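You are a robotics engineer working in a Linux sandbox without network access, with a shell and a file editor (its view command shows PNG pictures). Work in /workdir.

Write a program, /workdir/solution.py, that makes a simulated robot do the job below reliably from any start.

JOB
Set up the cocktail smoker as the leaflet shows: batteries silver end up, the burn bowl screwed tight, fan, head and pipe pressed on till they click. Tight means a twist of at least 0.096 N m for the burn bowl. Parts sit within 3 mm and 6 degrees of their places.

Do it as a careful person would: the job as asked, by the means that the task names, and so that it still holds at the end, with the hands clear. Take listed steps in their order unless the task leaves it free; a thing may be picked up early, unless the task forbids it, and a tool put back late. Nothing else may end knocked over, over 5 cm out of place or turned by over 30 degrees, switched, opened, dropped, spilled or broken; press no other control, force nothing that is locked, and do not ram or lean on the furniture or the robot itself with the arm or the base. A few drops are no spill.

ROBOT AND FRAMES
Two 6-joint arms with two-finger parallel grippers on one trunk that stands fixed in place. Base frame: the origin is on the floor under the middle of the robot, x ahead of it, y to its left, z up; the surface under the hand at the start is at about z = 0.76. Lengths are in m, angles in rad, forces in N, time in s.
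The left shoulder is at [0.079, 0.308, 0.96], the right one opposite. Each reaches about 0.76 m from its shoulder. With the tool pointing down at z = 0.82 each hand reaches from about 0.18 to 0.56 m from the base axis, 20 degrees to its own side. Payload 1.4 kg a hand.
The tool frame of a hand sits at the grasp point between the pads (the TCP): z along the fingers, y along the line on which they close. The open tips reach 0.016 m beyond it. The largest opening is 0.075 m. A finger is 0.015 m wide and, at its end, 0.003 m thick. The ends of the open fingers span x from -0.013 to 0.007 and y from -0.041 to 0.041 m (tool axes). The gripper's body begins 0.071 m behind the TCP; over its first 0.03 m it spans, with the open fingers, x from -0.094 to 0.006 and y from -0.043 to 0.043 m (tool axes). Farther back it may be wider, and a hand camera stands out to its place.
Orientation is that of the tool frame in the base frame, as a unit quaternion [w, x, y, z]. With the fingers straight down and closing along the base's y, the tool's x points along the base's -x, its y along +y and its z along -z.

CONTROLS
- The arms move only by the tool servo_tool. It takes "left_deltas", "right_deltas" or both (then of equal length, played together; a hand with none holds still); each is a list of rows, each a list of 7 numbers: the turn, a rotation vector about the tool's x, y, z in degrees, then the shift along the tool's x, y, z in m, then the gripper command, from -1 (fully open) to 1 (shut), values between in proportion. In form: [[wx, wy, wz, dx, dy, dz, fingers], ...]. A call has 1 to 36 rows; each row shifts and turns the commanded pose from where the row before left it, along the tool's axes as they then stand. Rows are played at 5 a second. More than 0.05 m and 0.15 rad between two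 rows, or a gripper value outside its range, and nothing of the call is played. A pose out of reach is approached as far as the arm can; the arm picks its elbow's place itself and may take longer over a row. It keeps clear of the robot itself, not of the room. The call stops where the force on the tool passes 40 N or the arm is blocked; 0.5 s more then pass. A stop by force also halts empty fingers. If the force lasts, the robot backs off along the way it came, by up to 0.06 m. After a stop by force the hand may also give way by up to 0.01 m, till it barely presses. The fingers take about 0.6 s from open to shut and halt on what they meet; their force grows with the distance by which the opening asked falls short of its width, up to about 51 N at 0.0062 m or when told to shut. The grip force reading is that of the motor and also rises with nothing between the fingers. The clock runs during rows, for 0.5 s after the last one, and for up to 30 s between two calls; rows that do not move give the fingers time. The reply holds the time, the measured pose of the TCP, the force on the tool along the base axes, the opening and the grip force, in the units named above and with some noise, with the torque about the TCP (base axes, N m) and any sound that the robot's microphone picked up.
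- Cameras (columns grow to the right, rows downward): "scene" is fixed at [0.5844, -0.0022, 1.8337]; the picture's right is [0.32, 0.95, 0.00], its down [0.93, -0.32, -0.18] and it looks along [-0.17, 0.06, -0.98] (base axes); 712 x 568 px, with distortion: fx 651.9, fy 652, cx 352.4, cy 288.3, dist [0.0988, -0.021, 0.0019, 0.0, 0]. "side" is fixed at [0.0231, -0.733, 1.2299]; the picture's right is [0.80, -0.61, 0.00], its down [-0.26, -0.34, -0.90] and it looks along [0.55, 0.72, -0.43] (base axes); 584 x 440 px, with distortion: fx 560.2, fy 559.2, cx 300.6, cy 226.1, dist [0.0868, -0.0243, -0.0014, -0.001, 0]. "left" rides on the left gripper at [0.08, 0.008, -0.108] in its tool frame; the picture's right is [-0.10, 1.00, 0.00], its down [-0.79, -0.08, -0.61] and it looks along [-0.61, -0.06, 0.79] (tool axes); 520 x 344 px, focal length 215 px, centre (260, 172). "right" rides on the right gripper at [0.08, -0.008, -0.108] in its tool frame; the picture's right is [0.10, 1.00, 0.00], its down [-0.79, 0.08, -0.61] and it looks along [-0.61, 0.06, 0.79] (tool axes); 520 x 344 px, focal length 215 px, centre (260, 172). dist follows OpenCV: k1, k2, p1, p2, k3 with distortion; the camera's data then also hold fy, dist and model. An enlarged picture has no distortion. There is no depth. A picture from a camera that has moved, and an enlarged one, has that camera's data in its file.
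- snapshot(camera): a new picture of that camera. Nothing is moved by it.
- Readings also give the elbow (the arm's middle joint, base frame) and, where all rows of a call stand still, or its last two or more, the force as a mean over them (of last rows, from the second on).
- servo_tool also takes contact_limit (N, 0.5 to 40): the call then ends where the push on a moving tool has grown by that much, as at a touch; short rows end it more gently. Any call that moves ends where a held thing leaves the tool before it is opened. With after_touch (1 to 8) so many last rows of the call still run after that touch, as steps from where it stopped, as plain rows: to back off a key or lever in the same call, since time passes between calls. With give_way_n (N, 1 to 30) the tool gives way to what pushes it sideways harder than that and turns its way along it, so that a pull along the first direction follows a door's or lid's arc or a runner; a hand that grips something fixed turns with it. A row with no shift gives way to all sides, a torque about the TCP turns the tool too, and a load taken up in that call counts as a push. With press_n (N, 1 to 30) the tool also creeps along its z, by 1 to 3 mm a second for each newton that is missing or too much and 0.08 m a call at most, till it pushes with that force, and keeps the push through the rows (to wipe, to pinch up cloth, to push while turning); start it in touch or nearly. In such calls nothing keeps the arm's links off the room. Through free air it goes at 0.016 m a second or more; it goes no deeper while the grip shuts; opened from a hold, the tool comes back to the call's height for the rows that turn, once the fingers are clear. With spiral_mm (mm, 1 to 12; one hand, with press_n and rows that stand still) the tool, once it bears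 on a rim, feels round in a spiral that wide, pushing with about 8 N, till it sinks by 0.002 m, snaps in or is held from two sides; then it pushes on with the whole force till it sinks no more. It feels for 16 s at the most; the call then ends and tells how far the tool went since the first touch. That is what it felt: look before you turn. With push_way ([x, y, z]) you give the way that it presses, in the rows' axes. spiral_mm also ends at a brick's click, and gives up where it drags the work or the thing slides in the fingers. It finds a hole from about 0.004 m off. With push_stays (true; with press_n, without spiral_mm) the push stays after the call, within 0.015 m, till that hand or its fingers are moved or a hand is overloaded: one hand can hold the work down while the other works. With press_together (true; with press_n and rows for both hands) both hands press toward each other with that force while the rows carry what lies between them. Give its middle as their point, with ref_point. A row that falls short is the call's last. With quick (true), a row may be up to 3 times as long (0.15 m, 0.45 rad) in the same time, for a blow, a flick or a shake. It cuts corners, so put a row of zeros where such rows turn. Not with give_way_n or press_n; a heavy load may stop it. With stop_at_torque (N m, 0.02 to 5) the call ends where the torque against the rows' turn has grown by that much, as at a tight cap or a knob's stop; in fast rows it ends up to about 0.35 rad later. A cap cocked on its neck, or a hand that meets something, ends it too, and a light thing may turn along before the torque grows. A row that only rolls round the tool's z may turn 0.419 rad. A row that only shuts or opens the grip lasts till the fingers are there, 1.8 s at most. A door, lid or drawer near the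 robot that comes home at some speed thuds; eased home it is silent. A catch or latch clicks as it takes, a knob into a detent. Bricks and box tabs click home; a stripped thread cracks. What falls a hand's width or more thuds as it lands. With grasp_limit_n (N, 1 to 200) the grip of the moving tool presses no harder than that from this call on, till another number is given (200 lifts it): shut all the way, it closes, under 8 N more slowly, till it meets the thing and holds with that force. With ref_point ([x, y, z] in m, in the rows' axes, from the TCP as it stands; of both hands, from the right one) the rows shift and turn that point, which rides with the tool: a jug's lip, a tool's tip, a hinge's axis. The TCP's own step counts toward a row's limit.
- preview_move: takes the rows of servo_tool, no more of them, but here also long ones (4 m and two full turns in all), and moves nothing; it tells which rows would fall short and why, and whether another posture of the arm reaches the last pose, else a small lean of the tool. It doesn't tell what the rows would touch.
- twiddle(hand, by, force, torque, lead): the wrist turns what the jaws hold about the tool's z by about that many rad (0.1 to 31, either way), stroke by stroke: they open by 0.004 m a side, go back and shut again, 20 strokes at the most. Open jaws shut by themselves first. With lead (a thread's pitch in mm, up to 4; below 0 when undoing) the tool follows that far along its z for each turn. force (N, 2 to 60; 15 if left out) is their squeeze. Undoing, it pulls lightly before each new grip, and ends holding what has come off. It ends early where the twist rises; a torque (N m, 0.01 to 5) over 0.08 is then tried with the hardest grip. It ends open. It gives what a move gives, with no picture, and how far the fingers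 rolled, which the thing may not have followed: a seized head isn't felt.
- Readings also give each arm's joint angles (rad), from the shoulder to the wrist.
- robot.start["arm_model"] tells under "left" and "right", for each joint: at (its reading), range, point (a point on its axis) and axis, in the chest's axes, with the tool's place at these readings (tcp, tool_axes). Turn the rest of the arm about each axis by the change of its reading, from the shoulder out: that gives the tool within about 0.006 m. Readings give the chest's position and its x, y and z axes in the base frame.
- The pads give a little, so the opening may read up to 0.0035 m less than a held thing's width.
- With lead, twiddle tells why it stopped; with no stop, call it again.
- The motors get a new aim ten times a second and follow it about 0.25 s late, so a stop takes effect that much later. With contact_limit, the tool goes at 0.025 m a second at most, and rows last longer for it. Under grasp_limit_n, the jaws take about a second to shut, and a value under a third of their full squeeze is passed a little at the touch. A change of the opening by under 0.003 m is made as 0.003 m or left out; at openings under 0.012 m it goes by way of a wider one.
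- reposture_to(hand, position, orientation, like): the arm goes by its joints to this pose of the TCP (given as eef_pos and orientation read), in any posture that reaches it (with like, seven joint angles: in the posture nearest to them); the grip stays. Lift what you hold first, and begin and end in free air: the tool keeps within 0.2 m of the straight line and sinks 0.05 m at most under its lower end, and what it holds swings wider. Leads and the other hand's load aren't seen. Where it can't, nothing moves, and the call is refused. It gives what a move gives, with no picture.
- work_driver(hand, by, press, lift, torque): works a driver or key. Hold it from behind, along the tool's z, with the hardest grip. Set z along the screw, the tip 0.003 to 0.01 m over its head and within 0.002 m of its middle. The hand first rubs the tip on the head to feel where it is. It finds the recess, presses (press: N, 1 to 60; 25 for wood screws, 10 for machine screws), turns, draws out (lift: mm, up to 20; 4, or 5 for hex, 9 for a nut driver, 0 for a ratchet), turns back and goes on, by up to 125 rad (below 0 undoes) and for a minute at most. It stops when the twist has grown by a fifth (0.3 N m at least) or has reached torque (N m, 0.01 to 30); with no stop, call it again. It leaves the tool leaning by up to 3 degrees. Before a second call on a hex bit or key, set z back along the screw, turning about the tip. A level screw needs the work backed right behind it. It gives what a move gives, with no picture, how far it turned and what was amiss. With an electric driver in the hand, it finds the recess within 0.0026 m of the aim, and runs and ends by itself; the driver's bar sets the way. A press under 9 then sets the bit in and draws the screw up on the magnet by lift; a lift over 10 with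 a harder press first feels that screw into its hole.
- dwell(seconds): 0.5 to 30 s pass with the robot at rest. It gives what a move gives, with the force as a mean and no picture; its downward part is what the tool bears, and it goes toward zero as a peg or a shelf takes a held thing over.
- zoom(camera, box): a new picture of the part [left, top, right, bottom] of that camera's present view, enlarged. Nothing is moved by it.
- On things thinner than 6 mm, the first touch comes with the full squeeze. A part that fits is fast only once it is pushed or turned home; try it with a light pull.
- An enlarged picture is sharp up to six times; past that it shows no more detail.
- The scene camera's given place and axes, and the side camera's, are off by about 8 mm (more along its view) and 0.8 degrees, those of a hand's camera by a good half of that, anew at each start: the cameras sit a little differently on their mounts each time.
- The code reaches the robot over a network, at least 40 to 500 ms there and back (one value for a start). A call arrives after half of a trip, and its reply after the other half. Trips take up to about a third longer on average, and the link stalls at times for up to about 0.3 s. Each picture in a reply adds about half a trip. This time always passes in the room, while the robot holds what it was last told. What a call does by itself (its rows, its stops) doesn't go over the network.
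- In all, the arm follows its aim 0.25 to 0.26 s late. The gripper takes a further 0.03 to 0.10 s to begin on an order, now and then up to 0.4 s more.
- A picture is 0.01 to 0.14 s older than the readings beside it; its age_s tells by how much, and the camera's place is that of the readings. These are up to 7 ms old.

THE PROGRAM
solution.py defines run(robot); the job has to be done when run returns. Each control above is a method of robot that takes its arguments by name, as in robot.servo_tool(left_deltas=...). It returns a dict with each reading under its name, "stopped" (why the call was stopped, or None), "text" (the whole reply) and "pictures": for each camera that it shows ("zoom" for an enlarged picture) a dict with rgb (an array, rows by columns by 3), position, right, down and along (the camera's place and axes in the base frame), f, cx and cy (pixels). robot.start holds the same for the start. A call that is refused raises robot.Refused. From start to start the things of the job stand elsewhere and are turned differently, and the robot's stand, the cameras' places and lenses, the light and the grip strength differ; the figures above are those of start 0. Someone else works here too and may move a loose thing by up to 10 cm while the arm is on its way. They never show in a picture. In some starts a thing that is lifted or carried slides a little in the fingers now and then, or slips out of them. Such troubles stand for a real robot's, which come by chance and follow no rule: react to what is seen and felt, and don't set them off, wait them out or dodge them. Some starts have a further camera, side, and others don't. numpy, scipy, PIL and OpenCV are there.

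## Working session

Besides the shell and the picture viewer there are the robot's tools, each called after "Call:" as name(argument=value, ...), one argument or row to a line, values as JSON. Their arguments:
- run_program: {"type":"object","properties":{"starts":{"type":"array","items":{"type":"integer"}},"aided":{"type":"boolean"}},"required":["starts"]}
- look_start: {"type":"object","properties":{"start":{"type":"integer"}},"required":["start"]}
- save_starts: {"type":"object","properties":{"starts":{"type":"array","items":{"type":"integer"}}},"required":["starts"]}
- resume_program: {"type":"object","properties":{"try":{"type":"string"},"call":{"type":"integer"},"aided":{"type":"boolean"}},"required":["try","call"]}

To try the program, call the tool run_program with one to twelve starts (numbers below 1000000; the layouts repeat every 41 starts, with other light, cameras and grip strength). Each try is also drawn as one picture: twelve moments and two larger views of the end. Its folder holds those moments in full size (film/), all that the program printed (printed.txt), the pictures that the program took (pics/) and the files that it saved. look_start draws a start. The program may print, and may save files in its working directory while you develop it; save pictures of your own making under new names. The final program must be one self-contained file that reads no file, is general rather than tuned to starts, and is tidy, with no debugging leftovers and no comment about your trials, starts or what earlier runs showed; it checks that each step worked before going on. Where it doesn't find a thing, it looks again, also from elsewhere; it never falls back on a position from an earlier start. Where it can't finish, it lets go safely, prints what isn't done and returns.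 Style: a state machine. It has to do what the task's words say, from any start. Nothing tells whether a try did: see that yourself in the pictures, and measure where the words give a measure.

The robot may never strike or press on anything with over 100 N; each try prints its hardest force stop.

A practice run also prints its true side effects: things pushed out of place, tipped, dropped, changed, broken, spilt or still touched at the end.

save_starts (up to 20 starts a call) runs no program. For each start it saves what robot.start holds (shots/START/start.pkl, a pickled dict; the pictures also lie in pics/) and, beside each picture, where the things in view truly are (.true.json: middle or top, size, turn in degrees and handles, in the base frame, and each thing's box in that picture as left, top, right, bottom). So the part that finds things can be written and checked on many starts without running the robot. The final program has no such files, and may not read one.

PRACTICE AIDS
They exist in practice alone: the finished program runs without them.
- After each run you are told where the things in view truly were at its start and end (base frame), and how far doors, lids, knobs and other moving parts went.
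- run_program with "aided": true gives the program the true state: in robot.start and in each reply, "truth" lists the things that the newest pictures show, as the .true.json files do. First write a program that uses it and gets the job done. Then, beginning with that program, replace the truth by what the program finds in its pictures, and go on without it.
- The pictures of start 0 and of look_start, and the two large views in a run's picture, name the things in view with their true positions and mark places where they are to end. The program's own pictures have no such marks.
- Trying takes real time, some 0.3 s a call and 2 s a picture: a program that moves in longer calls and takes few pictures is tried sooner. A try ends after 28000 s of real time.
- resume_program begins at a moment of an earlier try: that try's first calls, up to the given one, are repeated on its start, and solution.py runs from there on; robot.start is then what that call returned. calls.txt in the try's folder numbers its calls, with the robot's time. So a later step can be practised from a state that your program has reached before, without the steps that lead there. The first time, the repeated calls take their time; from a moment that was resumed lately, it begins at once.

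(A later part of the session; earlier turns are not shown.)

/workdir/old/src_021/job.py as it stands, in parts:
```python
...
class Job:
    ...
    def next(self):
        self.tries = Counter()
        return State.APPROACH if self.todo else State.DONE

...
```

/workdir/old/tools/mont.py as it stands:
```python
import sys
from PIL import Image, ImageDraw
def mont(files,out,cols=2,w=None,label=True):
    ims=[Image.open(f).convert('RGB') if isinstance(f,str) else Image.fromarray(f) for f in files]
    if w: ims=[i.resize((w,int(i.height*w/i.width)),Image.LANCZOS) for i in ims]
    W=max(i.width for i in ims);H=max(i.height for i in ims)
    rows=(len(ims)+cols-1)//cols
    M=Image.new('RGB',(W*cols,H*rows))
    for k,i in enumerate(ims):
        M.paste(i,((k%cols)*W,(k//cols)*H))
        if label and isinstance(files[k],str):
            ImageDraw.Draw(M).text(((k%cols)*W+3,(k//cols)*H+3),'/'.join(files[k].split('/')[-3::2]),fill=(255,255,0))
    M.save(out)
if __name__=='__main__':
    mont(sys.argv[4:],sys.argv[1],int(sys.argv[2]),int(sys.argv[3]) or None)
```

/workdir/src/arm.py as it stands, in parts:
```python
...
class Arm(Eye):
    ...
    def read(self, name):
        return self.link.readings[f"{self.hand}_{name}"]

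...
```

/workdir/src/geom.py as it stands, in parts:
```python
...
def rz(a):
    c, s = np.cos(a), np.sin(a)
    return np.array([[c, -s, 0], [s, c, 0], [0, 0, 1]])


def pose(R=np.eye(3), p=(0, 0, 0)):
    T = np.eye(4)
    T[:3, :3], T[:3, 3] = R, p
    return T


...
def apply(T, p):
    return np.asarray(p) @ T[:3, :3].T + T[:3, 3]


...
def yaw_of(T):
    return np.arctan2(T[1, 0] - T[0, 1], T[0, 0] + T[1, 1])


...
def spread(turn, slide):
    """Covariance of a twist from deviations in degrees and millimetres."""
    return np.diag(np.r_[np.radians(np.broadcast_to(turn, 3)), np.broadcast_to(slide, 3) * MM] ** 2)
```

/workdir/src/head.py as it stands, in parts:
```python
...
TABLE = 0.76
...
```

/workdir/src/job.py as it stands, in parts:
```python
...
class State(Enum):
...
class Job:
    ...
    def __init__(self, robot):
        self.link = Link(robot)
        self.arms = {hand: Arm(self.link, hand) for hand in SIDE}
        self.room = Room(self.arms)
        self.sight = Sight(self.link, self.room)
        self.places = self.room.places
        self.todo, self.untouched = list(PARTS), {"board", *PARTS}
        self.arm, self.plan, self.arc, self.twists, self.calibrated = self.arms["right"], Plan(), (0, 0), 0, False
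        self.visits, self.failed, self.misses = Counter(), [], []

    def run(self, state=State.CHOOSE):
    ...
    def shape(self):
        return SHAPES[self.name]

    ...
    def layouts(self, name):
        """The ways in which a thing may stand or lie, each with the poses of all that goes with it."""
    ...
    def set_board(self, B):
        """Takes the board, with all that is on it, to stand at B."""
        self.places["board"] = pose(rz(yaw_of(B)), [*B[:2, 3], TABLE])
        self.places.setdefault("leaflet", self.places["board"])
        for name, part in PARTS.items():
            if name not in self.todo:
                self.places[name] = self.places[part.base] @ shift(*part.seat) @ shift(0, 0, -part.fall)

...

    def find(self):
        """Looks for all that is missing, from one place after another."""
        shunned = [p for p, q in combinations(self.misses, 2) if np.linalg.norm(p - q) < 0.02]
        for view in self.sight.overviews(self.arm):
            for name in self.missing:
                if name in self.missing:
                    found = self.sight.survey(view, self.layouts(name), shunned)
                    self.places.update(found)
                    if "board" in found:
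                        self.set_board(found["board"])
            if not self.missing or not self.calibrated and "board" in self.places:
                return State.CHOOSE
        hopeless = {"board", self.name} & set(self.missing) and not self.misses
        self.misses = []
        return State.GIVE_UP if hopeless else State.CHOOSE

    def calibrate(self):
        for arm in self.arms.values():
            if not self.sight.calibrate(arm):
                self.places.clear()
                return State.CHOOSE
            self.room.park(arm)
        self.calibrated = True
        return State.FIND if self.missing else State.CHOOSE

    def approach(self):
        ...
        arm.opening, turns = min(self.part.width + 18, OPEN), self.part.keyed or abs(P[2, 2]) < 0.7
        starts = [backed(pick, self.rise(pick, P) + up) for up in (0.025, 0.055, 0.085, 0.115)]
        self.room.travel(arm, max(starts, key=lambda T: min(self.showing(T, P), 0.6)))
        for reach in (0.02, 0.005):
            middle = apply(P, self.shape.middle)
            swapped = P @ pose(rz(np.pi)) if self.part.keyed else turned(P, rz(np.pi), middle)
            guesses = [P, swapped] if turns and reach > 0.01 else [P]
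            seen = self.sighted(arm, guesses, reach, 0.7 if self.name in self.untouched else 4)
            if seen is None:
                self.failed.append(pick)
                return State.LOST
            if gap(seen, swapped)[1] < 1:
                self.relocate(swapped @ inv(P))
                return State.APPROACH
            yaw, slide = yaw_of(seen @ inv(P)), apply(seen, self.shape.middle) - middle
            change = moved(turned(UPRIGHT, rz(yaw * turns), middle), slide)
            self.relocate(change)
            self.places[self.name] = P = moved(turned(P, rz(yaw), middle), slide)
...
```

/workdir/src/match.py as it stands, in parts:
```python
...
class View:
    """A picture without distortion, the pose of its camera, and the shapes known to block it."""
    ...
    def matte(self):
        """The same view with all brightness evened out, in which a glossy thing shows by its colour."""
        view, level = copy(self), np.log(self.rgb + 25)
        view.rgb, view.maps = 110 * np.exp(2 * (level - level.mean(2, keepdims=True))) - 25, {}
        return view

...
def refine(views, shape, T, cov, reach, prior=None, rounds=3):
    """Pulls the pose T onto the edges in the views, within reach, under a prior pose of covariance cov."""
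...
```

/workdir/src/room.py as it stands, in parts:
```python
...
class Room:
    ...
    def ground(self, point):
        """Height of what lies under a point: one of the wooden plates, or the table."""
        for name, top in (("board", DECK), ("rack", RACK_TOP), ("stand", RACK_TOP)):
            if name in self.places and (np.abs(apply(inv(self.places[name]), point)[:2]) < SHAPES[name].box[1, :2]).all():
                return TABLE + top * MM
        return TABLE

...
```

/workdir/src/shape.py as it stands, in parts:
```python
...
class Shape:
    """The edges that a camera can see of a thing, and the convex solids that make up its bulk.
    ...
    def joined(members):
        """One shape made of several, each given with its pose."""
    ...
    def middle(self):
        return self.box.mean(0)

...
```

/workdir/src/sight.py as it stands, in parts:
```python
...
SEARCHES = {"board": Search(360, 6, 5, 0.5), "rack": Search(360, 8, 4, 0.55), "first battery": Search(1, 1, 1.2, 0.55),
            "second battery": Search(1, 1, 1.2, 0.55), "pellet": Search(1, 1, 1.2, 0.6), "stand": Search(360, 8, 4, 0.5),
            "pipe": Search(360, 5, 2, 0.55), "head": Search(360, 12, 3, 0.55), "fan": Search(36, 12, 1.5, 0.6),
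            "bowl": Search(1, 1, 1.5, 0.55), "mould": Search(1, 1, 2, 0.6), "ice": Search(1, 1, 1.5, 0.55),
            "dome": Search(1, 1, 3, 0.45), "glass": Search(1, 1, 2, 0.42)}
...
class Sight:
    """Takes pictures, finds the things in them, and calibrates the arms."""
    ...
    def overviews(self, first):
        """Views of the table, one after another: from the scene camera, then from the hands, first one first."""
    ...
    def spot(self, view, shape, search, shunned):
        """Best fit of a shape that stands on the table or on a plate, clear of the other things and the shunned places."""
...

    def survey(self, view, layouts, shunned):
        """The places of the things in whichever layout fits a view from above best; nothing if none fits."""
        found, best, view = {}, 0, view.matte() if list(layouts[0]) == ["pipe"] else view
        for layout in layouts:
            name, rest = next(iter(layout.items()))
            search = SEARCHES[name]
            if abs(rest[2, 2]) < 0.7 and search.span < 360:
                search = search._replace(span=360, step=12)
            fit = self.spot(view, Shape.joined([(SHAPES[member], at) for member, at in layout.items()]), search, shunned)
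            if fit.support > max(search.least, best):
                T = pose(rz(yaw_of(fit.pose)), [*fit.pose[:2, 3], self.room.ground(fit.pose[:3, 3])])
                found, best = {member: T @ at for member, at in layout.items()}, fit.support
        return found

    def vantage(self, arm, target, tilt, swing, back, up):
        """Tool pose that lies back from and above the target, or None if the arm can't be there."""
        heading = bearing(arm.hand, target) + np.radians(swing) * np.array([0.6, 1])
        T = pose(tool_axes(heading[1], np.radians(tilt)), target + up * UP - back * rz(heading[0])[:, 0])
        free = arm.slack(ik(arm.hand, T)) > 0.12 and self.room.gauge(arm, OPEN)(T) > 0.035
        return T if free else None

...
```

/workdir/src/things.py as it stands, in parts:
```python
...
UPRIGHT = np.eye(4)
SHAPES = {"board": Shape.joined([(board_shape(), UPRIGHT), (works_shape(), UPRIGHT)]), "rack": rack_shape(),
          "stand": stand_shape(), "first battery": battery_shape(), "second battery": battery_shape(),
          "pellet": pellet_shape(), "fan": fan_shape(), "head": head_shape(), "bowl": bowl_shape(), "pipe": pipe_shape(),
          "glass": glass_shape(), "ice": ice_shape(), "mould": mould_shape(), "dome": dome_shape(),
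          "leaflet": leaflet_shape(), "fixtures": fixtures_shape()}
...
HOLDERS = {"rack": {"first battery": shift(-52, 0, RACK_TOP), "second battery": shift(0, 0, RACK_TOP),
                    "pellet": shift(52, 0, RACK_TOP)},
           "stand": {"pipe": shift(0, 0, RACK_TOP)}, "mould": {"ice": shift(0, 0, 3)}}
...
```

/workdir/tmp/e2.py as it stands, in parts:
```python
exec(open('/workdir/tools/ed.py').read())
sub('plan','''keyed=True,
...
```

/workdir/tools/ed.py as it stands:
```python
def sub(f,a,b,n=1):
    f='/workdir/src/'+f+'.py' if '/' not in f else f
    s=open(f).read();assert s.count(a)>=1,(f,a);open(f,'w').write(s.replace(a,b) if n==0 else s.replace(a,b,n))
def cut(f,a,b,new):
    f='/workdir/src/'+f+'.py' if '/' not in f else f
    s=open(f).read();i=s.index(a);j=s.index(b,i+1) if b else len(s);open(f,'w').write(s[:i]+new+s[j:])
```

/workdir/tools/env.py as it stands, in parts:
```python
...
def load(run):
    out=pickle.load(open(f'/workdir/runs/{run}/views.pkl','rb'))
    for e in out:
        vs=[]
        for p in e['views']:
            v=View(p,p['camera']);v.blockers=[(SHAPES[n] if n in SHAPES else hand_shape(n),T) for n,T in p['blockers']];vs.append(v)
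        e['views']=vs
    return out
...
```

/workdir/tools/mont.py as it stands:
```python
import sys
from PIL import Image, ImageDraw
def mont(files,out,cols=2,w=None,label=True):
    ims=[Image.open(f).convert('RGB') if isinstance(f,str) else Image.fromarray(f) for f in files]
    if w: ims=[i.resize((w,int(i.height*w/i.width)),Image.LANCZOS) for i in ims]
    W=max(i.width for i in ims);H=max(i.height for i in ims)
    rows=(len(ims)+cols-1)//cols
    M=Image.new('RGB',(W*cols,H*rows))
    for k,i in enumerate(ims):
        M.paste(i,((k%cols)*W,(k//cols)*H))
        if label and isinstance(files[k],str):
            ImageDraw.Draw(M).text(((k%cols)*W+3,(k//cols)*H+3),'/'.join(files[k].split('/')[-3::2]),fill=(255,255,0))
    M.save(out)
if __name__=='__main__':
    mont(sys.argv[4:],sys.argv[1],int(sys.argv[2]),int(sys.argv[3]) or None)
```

View /workdir/tmp/a.png

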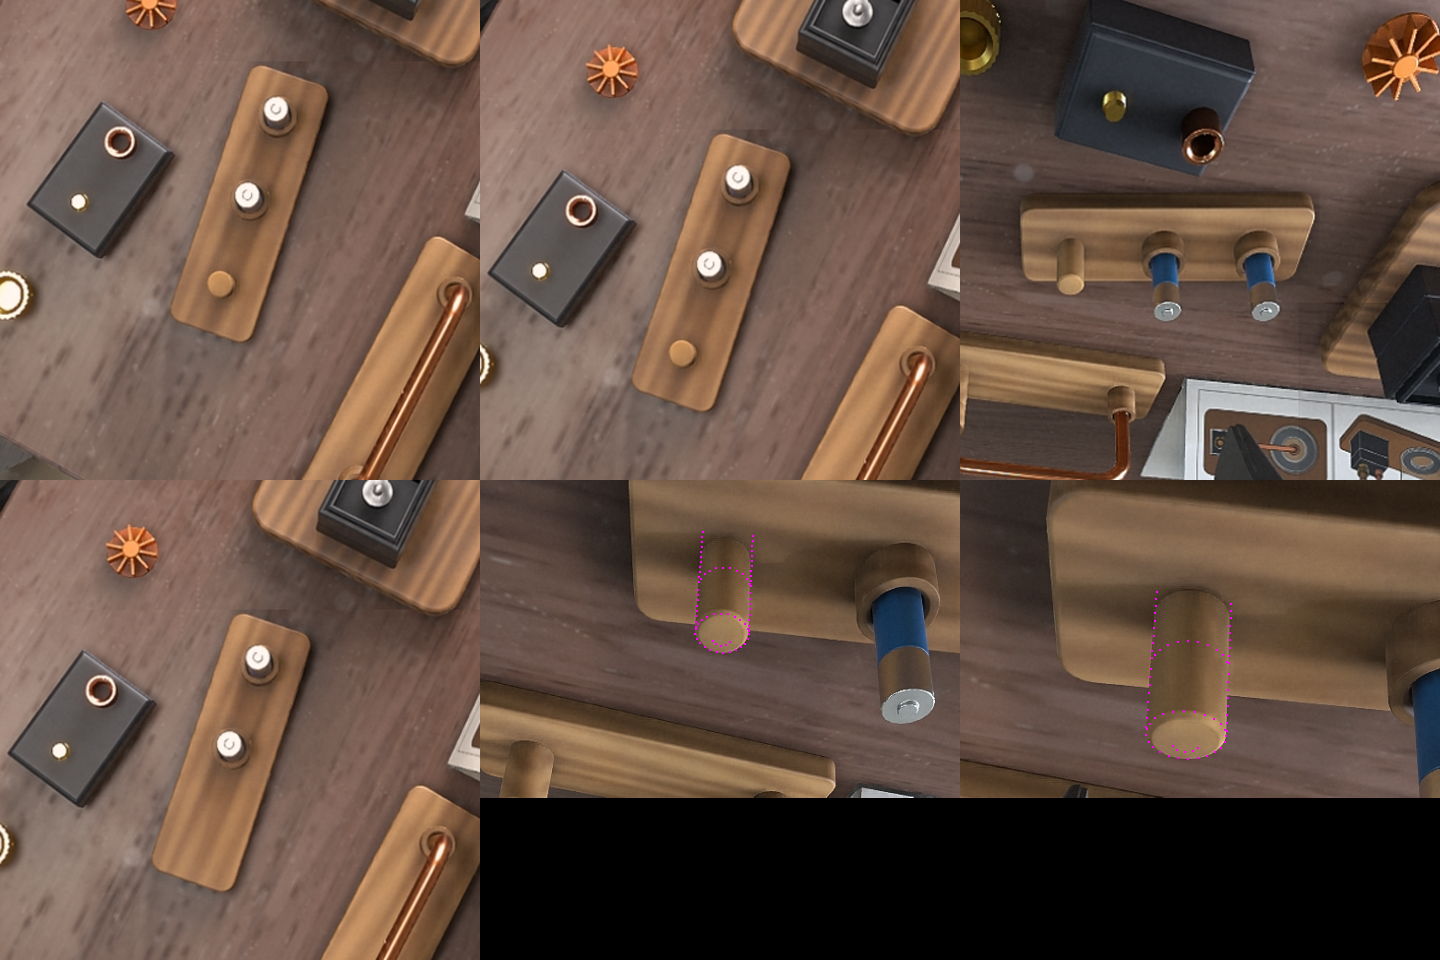

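```bash
cd /workdir && for d in runs/02[2369]_* runs/03[13]_*; do echo $(basename $d) $(awk '/== calibrate/{exit} /  spot/{printf "%s ", $6}' $d/log.txt); done; cat > tmp/t9.py <<'EOF'
exec(open('/workdir/tools/env.py').read())
import glob
out={}
for d in sorted(glob.glob('runs/02[2369]_*')+glob.glob('runs/03[13]_*')):
    es=pickle.load(open(d+'/views.pkl','rb'));k=next(i for i,e in enumerate(es) if 'approach' in e['tag'])
    out[d[5:]]=[e for e in es[:k+1]]
pickle.dump(out,open('tmp/ov.pkl','wb'))
for r,es in out.items(): print(r,[e['tag'] for e in es])
EOF
python tmp/t9.py
```

```text
022_start3 0.82 0.71 0.77 0.78 0.87 0.81 0.82 0.86 0.63
023_start4 0.87 0.71 0.65 0.77 0.90 0.77 0.76 0.71 0.50
026_start6 0.88 0.72 0.76 0.87 0.89 0.87 0.85 0.81 0.53
026_start7 0.81 0.73 0.69 0.70 0.86 0.88 0.90 0.70 0.78
026_start8 0.88 0.77 0.75 0.80 0.90 0.79 0.88 0.74 0.71
029_start9 0.83 0.76 0.64 0.75 0.88 0.81 0.89 0.67 0.59
031_start10 0.87 0.77 0.73 0.83 0.88 0.84 0.91 0.72 0.61
031_start11 0.84 0.75 0.77 0.78 0.90 0.87 0.78 0.90 0.58
031_start5 0.83 0.82 0.71 0.64 0.93 0.64 0.94 0.76 0.79
033_start12 0.88 0.73 0.76 0.78 0.91 0.84 0.86 0.82 0.63
033_start13 0.78 0.66 0.75 0.48 0.91 0.66 0.91 0.83 0.73
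033_start14 0.83 0.72 0.76 0.84 0.90 0.79 0.72 0.86 0.58
033_start15 0.85 0.72 0.79 0.75 0.89 0.83 0.84 0.80 0.63
022_start3 ['overview scene', 'first battery approach']
023_start4 ['overview scene', 'first battery approach']
026_start6 ['overview scene', 'first battery approach']
026_start7 ['overview scene', 'first battery approach']
026_start8 ['overview scene', 'first battery approach']
029_start9 ['overview scene', 'first battery approach']
031_start10 ['overview scene', 'first battery approach']
031_start11 ['overview scene', 'first battery approach']
031_start5 ['overview scene', 'first battery approach']
033_start12 ['overview scene', 'first battery approach']
033_start13 ['overview scene', 'overview scene', 'overview right', 'first battery approach']
033_start14 ['overview scene', 'first battery approach']
033_start15 ['overview scene', 'first battery approach']
```

```bash
cd /workdir && cat > tmp/t9.py <<'EOF'
exec(open('/workdir/tools/env.py').read())
D=pickle.load(open('tmp/ov.pkl','rb'))
rack=Shape.joined([(SHAPES['rack'],UPRIGHT)]+[(SHAPES[n],T) for n,T in HOLDERS['rack'].items()])
class R0(Room):
    def __init__(s): s.arms={};s.places={}
S=Sight.__new__(Sight);S.room=R0()
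for r,es in D.items():
    for e in es[:-1]:
        p=e['views'][0];v=View(p,p['camera']);t0=time.time()
        f=S.spot(v,rack,SEARCHES['rack'],[]);t=time.time()-t0
        flat=lambda T:pose(rz(yaw_of(T)),[*T[:2,3],TABLE])
        g=refine([v],rack,f.pose@pose(rz(np.pi)),spread((0.3, 0.3, 6), (6, 6, 2)), 0.006, rounds=4)
        print(r,e['tag'],'%.2f'%f.support,f.pose[:3,3]*1e3,'%.0f'%np.degrees(yaw_of(f.pose)),'flip %.2f'%g.support,'%.1fs'%t)
EOF
python tmp/t9.py
```

```text
022_start3 overview scene 0.71 [ 542.07 -260.89  758.43] -80 flip 0.56 2.6s
023_start4 overview scene 0.71 [ 553.75 -145.08  758.01] -86 flip 0.62 2.5s
026_start6 overview scene 0.72 [ 524.12 -281.69  761.53] -105 flip 0.60 2.4s
026_start7 overview scene 0.73 [ 536.29 -123.33  763.92] -81 flip 0.67 2.6s
026_start8 overview scene 0.77 [ 567.26 -217.39  758.86] -61 flip 0.63 2.6s
029_start9 overview scene 0.76 [ 552.62 -258.81  759.61] -109 flip 0.60 2.6s
031_start10 overview scene 0.77 [ 588.16 -218.72  761.58] -115 flip 0.64 2.5s
031_start11 overview scene 0.75 [ 491.85 -256.95  757.68] -84 flip 0.64 2.6s
031_start5 overview scene 0.81 [ 525.91 -275.57  762.01] -100 flip 0.75 2.6s
033_start12 overview scene 0.73 [ 562.98 -179.11  759.09] -102 flip 0.63 2.6s
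033_start13 overview scene 0.66 [ 511.02 -172.1   757.87] 100 flip 0.63 2.6s
033_start13 overview scene 0.65 [ 519.69 -213.12  758.07] 98 flip 0.63 2.6s
033_start13 overview right 0.77 [ 514.3  -217.98  755.72] -83 flip 0.57 14.7s
033_start14 overview scene 0.72 [ 498.72 -269.1   754.57] -95 flip 0.60 2.6s
033_start15 overview scene 0.72 [ 523.78 -228.24  759.8 ] -77 flip 0.61 2.5s
```

```bash
cd /workdir && python - <<'EOF'
import glob,re
for f in sorted(glob.glob('/workdir/runs/02[2369]*/log.txt')+glob.glob('/workdir/runs/03[13]*/log.txt')):
    out=[];st='';z=0
    for l in open(f):
        if l.startswith('== '):
            if st=='approach' and l.split()[1]=='grasp': out.append('%s %.0f/%.0f'%(n[:3],z,xy))
            st=l.split()[1];z=0;xy=0
        if st=='approach' and l.startswith('  locate'):
            m=re.search(r'locate (.*?) [\d.]+ \d+ moved \[(.*?) deg \| (.*?) mm',l);n=m[1];b=[float(v) for v in m[3].split()];z+=b[2];xy=xy or (b[0]**2+b[1]**2)**.5
    print(f.split('/')[-2],' '.join(out))
EOF
for s in 12 14 15; do awk '/== press \[.(head|pipe|fan)/{f=1} /== release/{f=0} f{print}' runs/033_start$s/log.txt | cut -c1-150; done
```

```text
022_start3 fir -2/4 sec -3/6 fan -3/3 hea -2/7 bow -4/10 pel -2/6 gla -4/4 ice -1/3 dom -0/13 pip -5/9 pip -6/7
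023_start4 fir -1/5 sec -1/6 fan -2/4 hea -2/6 bow -3/9 pel -1/8 gla -4/10 ice -2/12 dom -2/10 pip -6/9 pip 4/4 pip -6/6
026_start6 fir -2/3 sec 0/1 fan -1/5 hea -2/2 bow -2/3 pel -0/5 gla -4/2 ice -2/2 dom -2/5 pip -4/9
026_start7 fir -2/2 sec -1/6 fan -0/7 hea -3/1 bow -2/4 pel -0/3 gla -4/3 ice -3/3 dom -5/1 pip -7/12
026_start8 fir -1/3 sec -0/2 fan -1/2 hea -2/2 bow -3/5 pel 0/2 gla -4/7 ice -2/5 dom -1/7 pip 2/2
029_start9 fir -3/1 fir 0/4 sec -0/1 sec -3/2 fan -2/1 fan -2/1 hea -3/2 hea -3/1 hea 2/6 bow -4/5 bow -4/3 pel -0/5 pel 0/5 gla -4/5 ice -2/5 ice 1/9 dom -0/8 dom -3/3 pip -6/7
031_start10 fir 0/2 sec -0/2 fan -1/3 hea -2/4 bow -2/5 pel -0/6 gla -4/4 ice -2/6 dom -1/1 pip -4/9
031_start11 fir -3/1 sec -0/4 fan -1/3 hea -2/3 bow -3/5 pel 0/4 gla -4/3 ice -3/4 dom -1/10 pip -8/13
031_start5 fir -2/3 sec 0/5 fan -2/1 hea -3/5 bow -4/2 pel -1/2 gla -4/5 ice -3/6 dom -4/6 pip -7/10
033_start12 fir -1/1 sec -0/3 fan -1/5 hea -2/1 bow -2/1 pel -0/3 gla -4/6 ice -2/6 dom -4/6 pip -5/5
033_start13 fir -16/15 fir -3/2
033_start14 fir -1/0 sec -1/5 fan -1/3 hea -2/4 bow -3/7 pel -0/2 gla -4/6 ice -3/6 dom -2/8 pip -4/14
033_start15 fir -3/0 sec 0/4 fan -2/3 hea -0/5 bow -1/9 pel -1/3 gla -3/3 ice -2/4 dom 0/6 pip -7/10
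== press ['fan'] t 264.3 real 480 call 205
   !! left None ['heard: snap']
    play [0.2 0.6 160.3 deg | -1.5 0.4 -1.7 mm] F [-0.71  0.54  4.54] M [-0.02, -0.12, -0.03] w 31.1
    play [0.1 0.6 160.5 deg | -2.2 1.3 -0.6 mm] F [0.1 0.1 1.3] M [-0.03, -0.13, 0.03] w 31.1
    play [-0.1 1.0 160.7 deg | -2.8 1.9 0.3 mm] F [ 2.3 -2.  -0.7] M [0.03, -0.06, -0.02] w 31.1
== press ['head'] t 352.0 real 688 call 281
    play [-0.2 -0.3 -0.1 deg | 0.5 -0.6 1.6 mm] F [-0.95 -0.49  8.4 ] M [-0.14, 0.01, -0.06] w 16.8
    play [-0.2 -0.7 -0.1 deg | 1.5 -0.6 -0.3 mm] F [-1.68 -1.09 10.79] M [-0.13, -0.02, -0.01] w 16.8
    play [-0.1 -0.7 -0.1 deg | 1.0 0.0 -4.1 mm] F [-2.66 -1.35 13.63] M [-0.26, -0.04, -0.09] w 17.1
    play [-0.4 -0.9 -0.1 deg | 1.8 -1.6 -6.5 mm] F [-2.99 -1.56 18.63] M [-0.07, -0.24, -0.06] w 17.1
    play [-0.7 -1.2 -0.0 deg | 3.5 -3.5 -9.7 mm] F [-3.64 -2.07 22.68] M [-0.05, -0.29, -0.03] w 16.8
    play [-1.5 -1.7 0.0 deg | 4.9 -5.2 -16.3 mm] F [-4.17 -1.92 24.77] M [-0.06, -0.39, -0.09] w 16.8
    play [0.4 -0.6 -0.1 deg | -0.2 1.4 -0.5 mm] F [0.8 1.1 3. ] M [-0.16, 0.05, -0.18] w 16.8
    play [0.4 -0.6 -0.1 deg | -0.1 1.7 0.8 mm] F [-1.  0. -1.] M [-0.05, -0.04, -0.03] w 16.8
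== press ['pipe'] t 987.3 real 1948 call 699
   !! left None ['heard: snap']
    play [-0.5 -0.6 -0.1 deg | 4.3 -2.5 -3.2 mm] F [-2.26  1.99  3.15] M [-0.08, -0.1, -0.02] w 8.7
    play [-0.2 -0.4 0.3 deg | 0.9 -0.4 -1.9 mm] F [-3.8  2.2  1. ] M [-0.13, -0.09, 0.01] w 8.7
    play [-0.2 -0.6 0.4 deg | 1.0 -0.7 -0.8 mm] F [-0.7  0.4 -3.1] M [0.01, -0.13, 0.03] w 8.7
== press ['fan'] t 300.5 real 513 call 199
    play [0.0 -0.3 90.4 deg | -1.8 -1.7 -0.4 mm] F [0.82 0.24 2.15] M [-0.03, 0.02, 0.02] w 31.1
    play [-0.1 -0.3 90.4 deg | -1.5 -1.8 -1.3 mm] F [ 0.3 -0.2  3.7] M [0.01, -0.05, 0.02] w 31.1
    play [-0.4 -0.2 90.3 deg | -1.6 -2.7 -2.4 mm] F [-1.42 -0.9   9.98] M [0.05, -0.05, 0.03] w 31.1
    play [-0.5 -0.1 90.3 deg | -1.0 -2.9 -3.6 mm] F [-0.4  -0.11 12.76] M [0.02, -0.04, -0.01] w 31.1
   !! right None ['heard: snap']
    play [-0.8 0.1 90.5 deg | -0.7 -4.5 -5.8 mm] F [-0.6  -0.89 16.44] M [0.09, 0.0, 0.0] w 31.1
    play [0.1 -0.3 90.2 deg | -2.3 -1.1 -0.1 mm] F [ 2.2  1.8 -4. ] M [0.09, -0.12, 0.02] w 31.1
    play [0.1 -0.3 90.3 deg | -2.5 -1.3 -0.2 mm] F [-0.1 -0.3 -4.2] M [0.01, -0.07, -0.01] w 31.1
== press ['head'] t 370.9 real 677 call 253
    play [-0.1 -0.4 -0.4 deg | 0.3 -0.4 2.5 mm] F [-0.61 -0.06  6.63] M [-0.11, -0.01, -0.06] w 17.0
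    play [-0.1 -0.6 -0.5 deg | 0.7 -0.7 0.3 mm] F [-0.17  0.06 12.36] M [-0.18, 0.05, -0.04] w 17.0
   !! right None ['heard: snap']
    play [-0.5 -1.0 -0.5 deg | 1.3 -1.2 -4.4 mm] F [-2.12 -1.12 13.56] M [-0.12, -0.01, -0.03] w 17.0
    play [-0.0 -0.7 -0.5 deg | 0.2 0.4 -1.6 mm] F [-4.1 -2.8  1.7] M [0.03, -0.05, -0.03] w 17.0
    play [0.1 -0.8 -0.5 deg | -0.3 0.6 0.2 mm] F [-0.5 -2.1 -4.4] M [0.01, -0.03, -0.02] w 17.0
== press ['pipe'] t 1046.3 real 1943 call 635
    play [-0.4 0.3 -0.6 deg | 4.7 -3.7 -3.5 mm] F [-1.37  2.56  3.79] M [-0.03, 0.03, -0.03] w 8.9
    play [-0.3 0.1 -0.8 deg | 6.2 -3.9 -5.1 mm] F [-0.47  3.03  7.64] M [-0.09, 0.09, -0.06] w 8.9
    play [-0.5 -0.2 -1.0 deg | 7.9 -5.1 -7.0 mm] F [-0.88  4.49 12.34] M [-0.11, 0.18, -0.08] w 8.9
    play [-0.6 -0.3 -1.1 deg | 9.1 -5.4 -8.7 mm] F [-1.61  6.72 15.69] M [-0.2, 0.15, -0.13] w 8.9
    play [-0.9 -0.7 -1.2 deg | 10.3 -6.0 -10.4 mm] F [-1.78  7.84 19.68] M [-0.25, 0.2, -0.1] w 8.9
   !! left None ['heard: snap']
    play [-1.3 -0.8 -1.4 deg | 10.4 -7.5 -13.8 mm] F [-2.42  9.55 22.72] M [-0.21, 0.09, -0.11] w 8.9
    play [0.1 -0.3 -0.1 deg | 2.5 -0.9 -3.7 mm] F [-1.8  2.   0.5] M [-0.17, 0.0, -0.01] w 8.9
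    play [0.1 -0.3 -0.1 deg | 3.0 -1.2 -2.8 mm] F [-0.3  0.8 -2.2] M [-0.09, -0.08, -0.05] w 8.9
== press ['fan'] t 368.4 real 618 call 212
    play [0.2 0.0 60.7 deg | -1.6 -1.6 0.4 mm] F [-2.61 -1.18  0.05] M [0.02, 0.0, 0.0] w 30.8
    play [0.0 0.0 60.8 deg | -1.4 -1.8 -1.1 mm] F [-2.95 -1.39  3.38] M [-0.04, -0.03, 0.03] w 30.8
    play [-0.2 -0.2 60.8 deg | -1.4 -1.9 -2.2 mm] F [-0.92 -0.59  7.18] M [0.0, 0.01, 0.01] w 30.8
    play [-0.1 -0.2 60.8 deg | -1.6 -2.4 -3.3 mm] F [-0.22  0.23 12.18] M [-0.04, 0.05, -0.01] w 30.8
   !! right None ['heard: snap']
    play [-0.1 -0.2 60.8 deg | -2.0 -2.3 -4.9 mm] F [ 0.94  0.96 15.99] M [-0.18, 0.02, -0.02] w 30.8
    play [0.3 -0.2 60.7 deg | -1.5 -0.9 0.2 mm] F [ 2.3  1.5 -4.4] M [-0.04, -0.06, 0.01] w 30.8
    play [0.3 -0.3 61.0 deg | -2.5 -1.5 0.6 mm] F [-1.4 -0.2 -5.3] M [0.03, -0.11, -0.04] w 30.8
== press ['head'] t 469.7 real 855 call 273
    play [-0.1 -0.3 -0.2 deg | 0.4 -0.4 1.9 mm] F [-0.76 -0.42  6.55] M [-0.12, 0.04, -0.01] w 16.8
    play [-0.1 -0.3 -0.0 deg | 1.1 -0.1 -0.7 mm] F [-1.32 -0.26 10.01] M [-0.12, -0.02, -0.02] w 16.8
    play [-0.3 -0.5 0.1 deg | 0.9 -0.6 -2.6 mm] F [-1.37  0.02 13.06] M [-0.21, 0.04, -0.05] w 16.8
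   !! right None ['heard: snap']
    play [-0.6 -0.8 0.1 deg | 0.8 -1.8 -6.3 mm] F [-2.96 -1.59 16.07] M [-0.1, -0.16, 0.04] w 17.2
    play [0.2 -0.3 0.1 deg | 0.5 0.6 -1.5 mm] F [-2.3 -0.3  2.1] M [-0.09, -0.07, 0.02] w 17.2
    play [-0.1 -0.6 0.3 deg | 0.7 1.1 0.3 mm] F [ 2.3  1.8 -2. ] M [-0.03, -0.01, 0.0] w 17.2
== press ['pipe'] t 1264.8 real 2249 call 671
    play [-0.4 -0.4 -0.4 deg | 3.6 -2.6 -1.7 mm] F [-0.05  0.3   4.67] M [-0.08, 0.08, 0.03] w 9.0
    play [-0.6 -0.8 -0.4 deg | 6.1 -3.9 -3.9 mm] F [-1.91  2.98  8.27] M [-0.11, 0.03, 0.03] w 9.0
    play [-0.8 -0.8 -0.3 deg | 6.7 -4.7 -5.1 mm] F [-0.21  3.78 12.61] M [-0.09, 0.1, 0.04] w 9.0
    play [-1.1 -1.0 -0.5 deg | 7.5 -5.7 -6.6 mm] F [-1.97  6.36 14.76] M [-0.11, -0.01, 0.02] w 9.0
   !! left None ['heard: snap']
    play [-1.4 -0.7 -0.7 deg | 7.8 -7.1 -8.3 mm] F [-2.8   8.13 19.85] M [-0.11, -0.08, -0.09] w 9.0
    play [-0.3 -0.5 0.2 deg | 1.1 -1.1 -2.2 mm] F [-5.   2.6 -1.3] M [-0.04, -0.1, 0.08] w 9.0
    play [-0.6 -0.4 0.3 deg | 1.0 -1.2 -1.3 mm] F [-0.8  0.3 -3.2] M [0.09, -0.14, 0.05] w 9.0
```

```bash
cd /workdir && cat > tmp/e.py <<'EOF'
exec(open('/workdir/tools/ed.py').read())
cut('sight','    def survey(','    def vantage(','''    def survey(self, view, layouts, shunned, margin):
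        """Places the things of whichever layout fits a view from above best, if by more than the margin so far.

        Gives the margin by which their best fit has passed.
        """
        name, places = next(iter(layouts[0])), self.room.places
        found, view = {member: places.pop(member) for member in {*layouts[0]} & {*places}}, view.matte() if name == "pipe" else view
        for layout in layouts:
            search = SEARCHES[name]
            if abs(layout[name][2, 2]) < 0.7 and search.span < 360:
                search = search._replace(span=360, step=12)
            fit = self.spot(view, Shape.joined([(SHAPES[member], at) for member, at in layout.items()]), search, shunned)
            if fit.support - search.least > margin:
                T = pose(rz(yaw_of(fit.pose)), [*fit.pose[:2, 3], self.room.ground(fit.pose[:3, 3])])
                found, margin = {member: T @ at for member, at in layout.items()}, fit.support - search.least
        places.update(found)
        return margin

''')
sub('sight','''        found, view = {member: places.pop(member) for member in {*layouts[0]} & {*places}}, view.matte() if name == "pipe" else view
''','''        found = {member: places.pop(member) for member in layouts[0] if member in places}
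        view = view.matte() if name == "pipe" else view
''')
cut('job','    def find(self):','        hopeless =','''    def find(self):
        """Looks for all that is missing or doubtful, from one place after another, asking less of each later view."""
        shunned = [p for p, q in combinations(self.misses, 2) if np.linalg.norm(p - q) < 0.02]
        for count, view in enumerate(self.sight.overviews(self.arm)):
            for name in SEARCHES:
                if name in (*self.missing, *self.doubts):
                    self.doubts[name] = self.sight.survey(view, self.layouts(name), shunned, self.doubts.get(name, 0))
                if self.doubts.pop("board", 0):
                    self.set_board(self.places["board"])
            self.doubts = {name: margin for name, margin in self.doubts.items() if 0 < margin < 0.25 - 0.04 * count}
            if not (self.missing or self.doubts) or not self.calibrated and "board" in self.places:
                return State.CHOOSE
''')
sub('job','''                self.places.clear()
''','''                self.places.clear()
                self.doubts.clear()
''')
sub('job','return State.FIND if self.missing else State.CHOOSE','return State.FIND if self.missing or self.doubts else State.CHOOSE')
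sub('job','''        self.visits, self.failed, self.misses = Counter(), [], []
''','''        self.visits, self.failed, self.misses, self.doubts = Counter(), [], [], {}
''')
sub('job','''            if seen is None:
                self.failed.append(pick)''','''            if seen is None or abs(apply(seen, self.shape.middle)[2] - middle[2]) > 0.013:
                self.failed.append(pick)''')
EOF
python tmp/e.py; sed -i "s/^Sight.survey=.*/Sight.survey=lambda s,view,layouts,sh,m:s.room.places.update({n:TRUE[n] for n in layouts[0]}) or .22/" tools/mock.py; (timeout 500 python tools/mock.py 7 2>&1 | tail -12 | cut -c1-150); grep -A3 "== approach" runs/028_start6/log.txt | grep locate | cut -c1-120
```

```text
find calibrate find 
first battery t=15 ('right', '5.8', '(29 40)', '(46 40)') None: approach grasp [0.38 0.17 0.93] (-42 25) 60 carry align insert press release check 
second battery t=70 ('right', '5.6', '(9 35)', '(36 35)') None: approach grasp [tight right 7 at 28/29 first battery] [array([0.38, 0.17, 0.93]), arra
fan t=128 ('left', '3.9', '(-53 25)', '(-14 25)') None: approach grasp [ 0.31 -0.08  0.94] (20 45) 60 carry align insert press release check 
head t=176 ('right', '5.4', '(23 40)', '(26 40)') None: approach grasp [0.38 0.16 0.94] (-44 25) 35 carry align insert press release check 
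bowl t=218 ('right', '3.6', '(33 35)', '(36 35)') None: approach grasp [0.38 0.16 0.94] (-44 25) 60 carry align insert thread screw screw screw screw 
pellet t=385 ('right', '4.6', '(9 35)', '(36 35)') None: approach grasp [0.38 0.16 0.94] (-44 25) 60 carry align insert press release check 
glass t=425 ('left', '1.4', '(12 10)', '(-14 10)') None: approach grasp [ 0.41 -0.03  0.9 ] (77 45) 60 carry align insert release check 
ice t=461 ('left', '1.8', '(18 10)', '(-14 10)') None: approach grasp [ 0.41 -0.03  0.9 ] (77 45) 60 carry align insert release check 
dome t=494 ('left', '2.0', '(-4 20)', '(-14 20)') None: approach grasp [0.36 0.07 0.96] (32 45) 60 carry align insert release check 
pipe t=532 ('right', '7.7', '(20 40)', '(6 30)') ('(94 35)', '(-19 51)'): approach grasp hand_over [ 0.4  -0.09  1.  ] (73 45) 42 carry align insert p
finish 614.3999999999993 235 cpu 52.350241899490356
  locate pipe 0.56 72 moved [2.1 2.7 4.6 deg | -2.5 -0.1 1.5 mm] 1
  locate pipe 0.60 48 moved [1.7 0.6 1.2 deg | 3.8 2.0 -2.9 mm] 1
  locate pipe 0.87 102 moved [-3.2 -2.8 0.7 deg | 3.6 2.2 -6.3 mm] 1
  locate pipe 0.80 108 moved [-2.1 -3.8 0.1 deg | 4.1 0.5 -1.1 mm] 1
  locate pipe 0.85 110 moved [-2.0 2.4 0.2 deg | -2.0 4.3 -20.5 mm] 1
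  locate pipe 0.83 103 moved [-3.2 -0.3 0.8 deg | 2.1 -1.7 1.5 mm] 1
  locate pipe 0.11 56 moved [1.2 0.8 0.7 deg | 0.7 -1.0 -0.6 mm] 1
  locate pipe 0.12 47 moved [-2.3 -0.6 180.0 deg | 0.4 -0.7 -0.2 mm] 1
  locate pipe 0.40 129 moved [2.1 -0.1 -1.1 deg | -1.9 2.3 -0.7 mm] 1
  locate pipe 0.46 91 moved [1.2 -0.2 -6.5 deg | -1.6 7.1 -2.6 mm] 1
  locate pipe 0.59 83 moved [-7.9 -2.6 179.7 deg | 14.8 3.8 -11.2 mm] 1
  locate pipe 0.39 152 moved [-3.2 -5.4 1.1 deg | 14.7 -10.7 -14.5 mm] 1
  locate pipe 0.66 108 moved [-0.1 4.2 -1.5 deg | -15.0 1.3 -17.6 mm] 1
  locate pipe 0.56 129 moved [-2.1 2.3 0.4 deg | 0.8 -4.0 -6.4 mm] 1
  locate pipe 0.44 98 moved [-0.1 4.7 1.1 deg | -13.5 11.6 2.0 mm] 1
```

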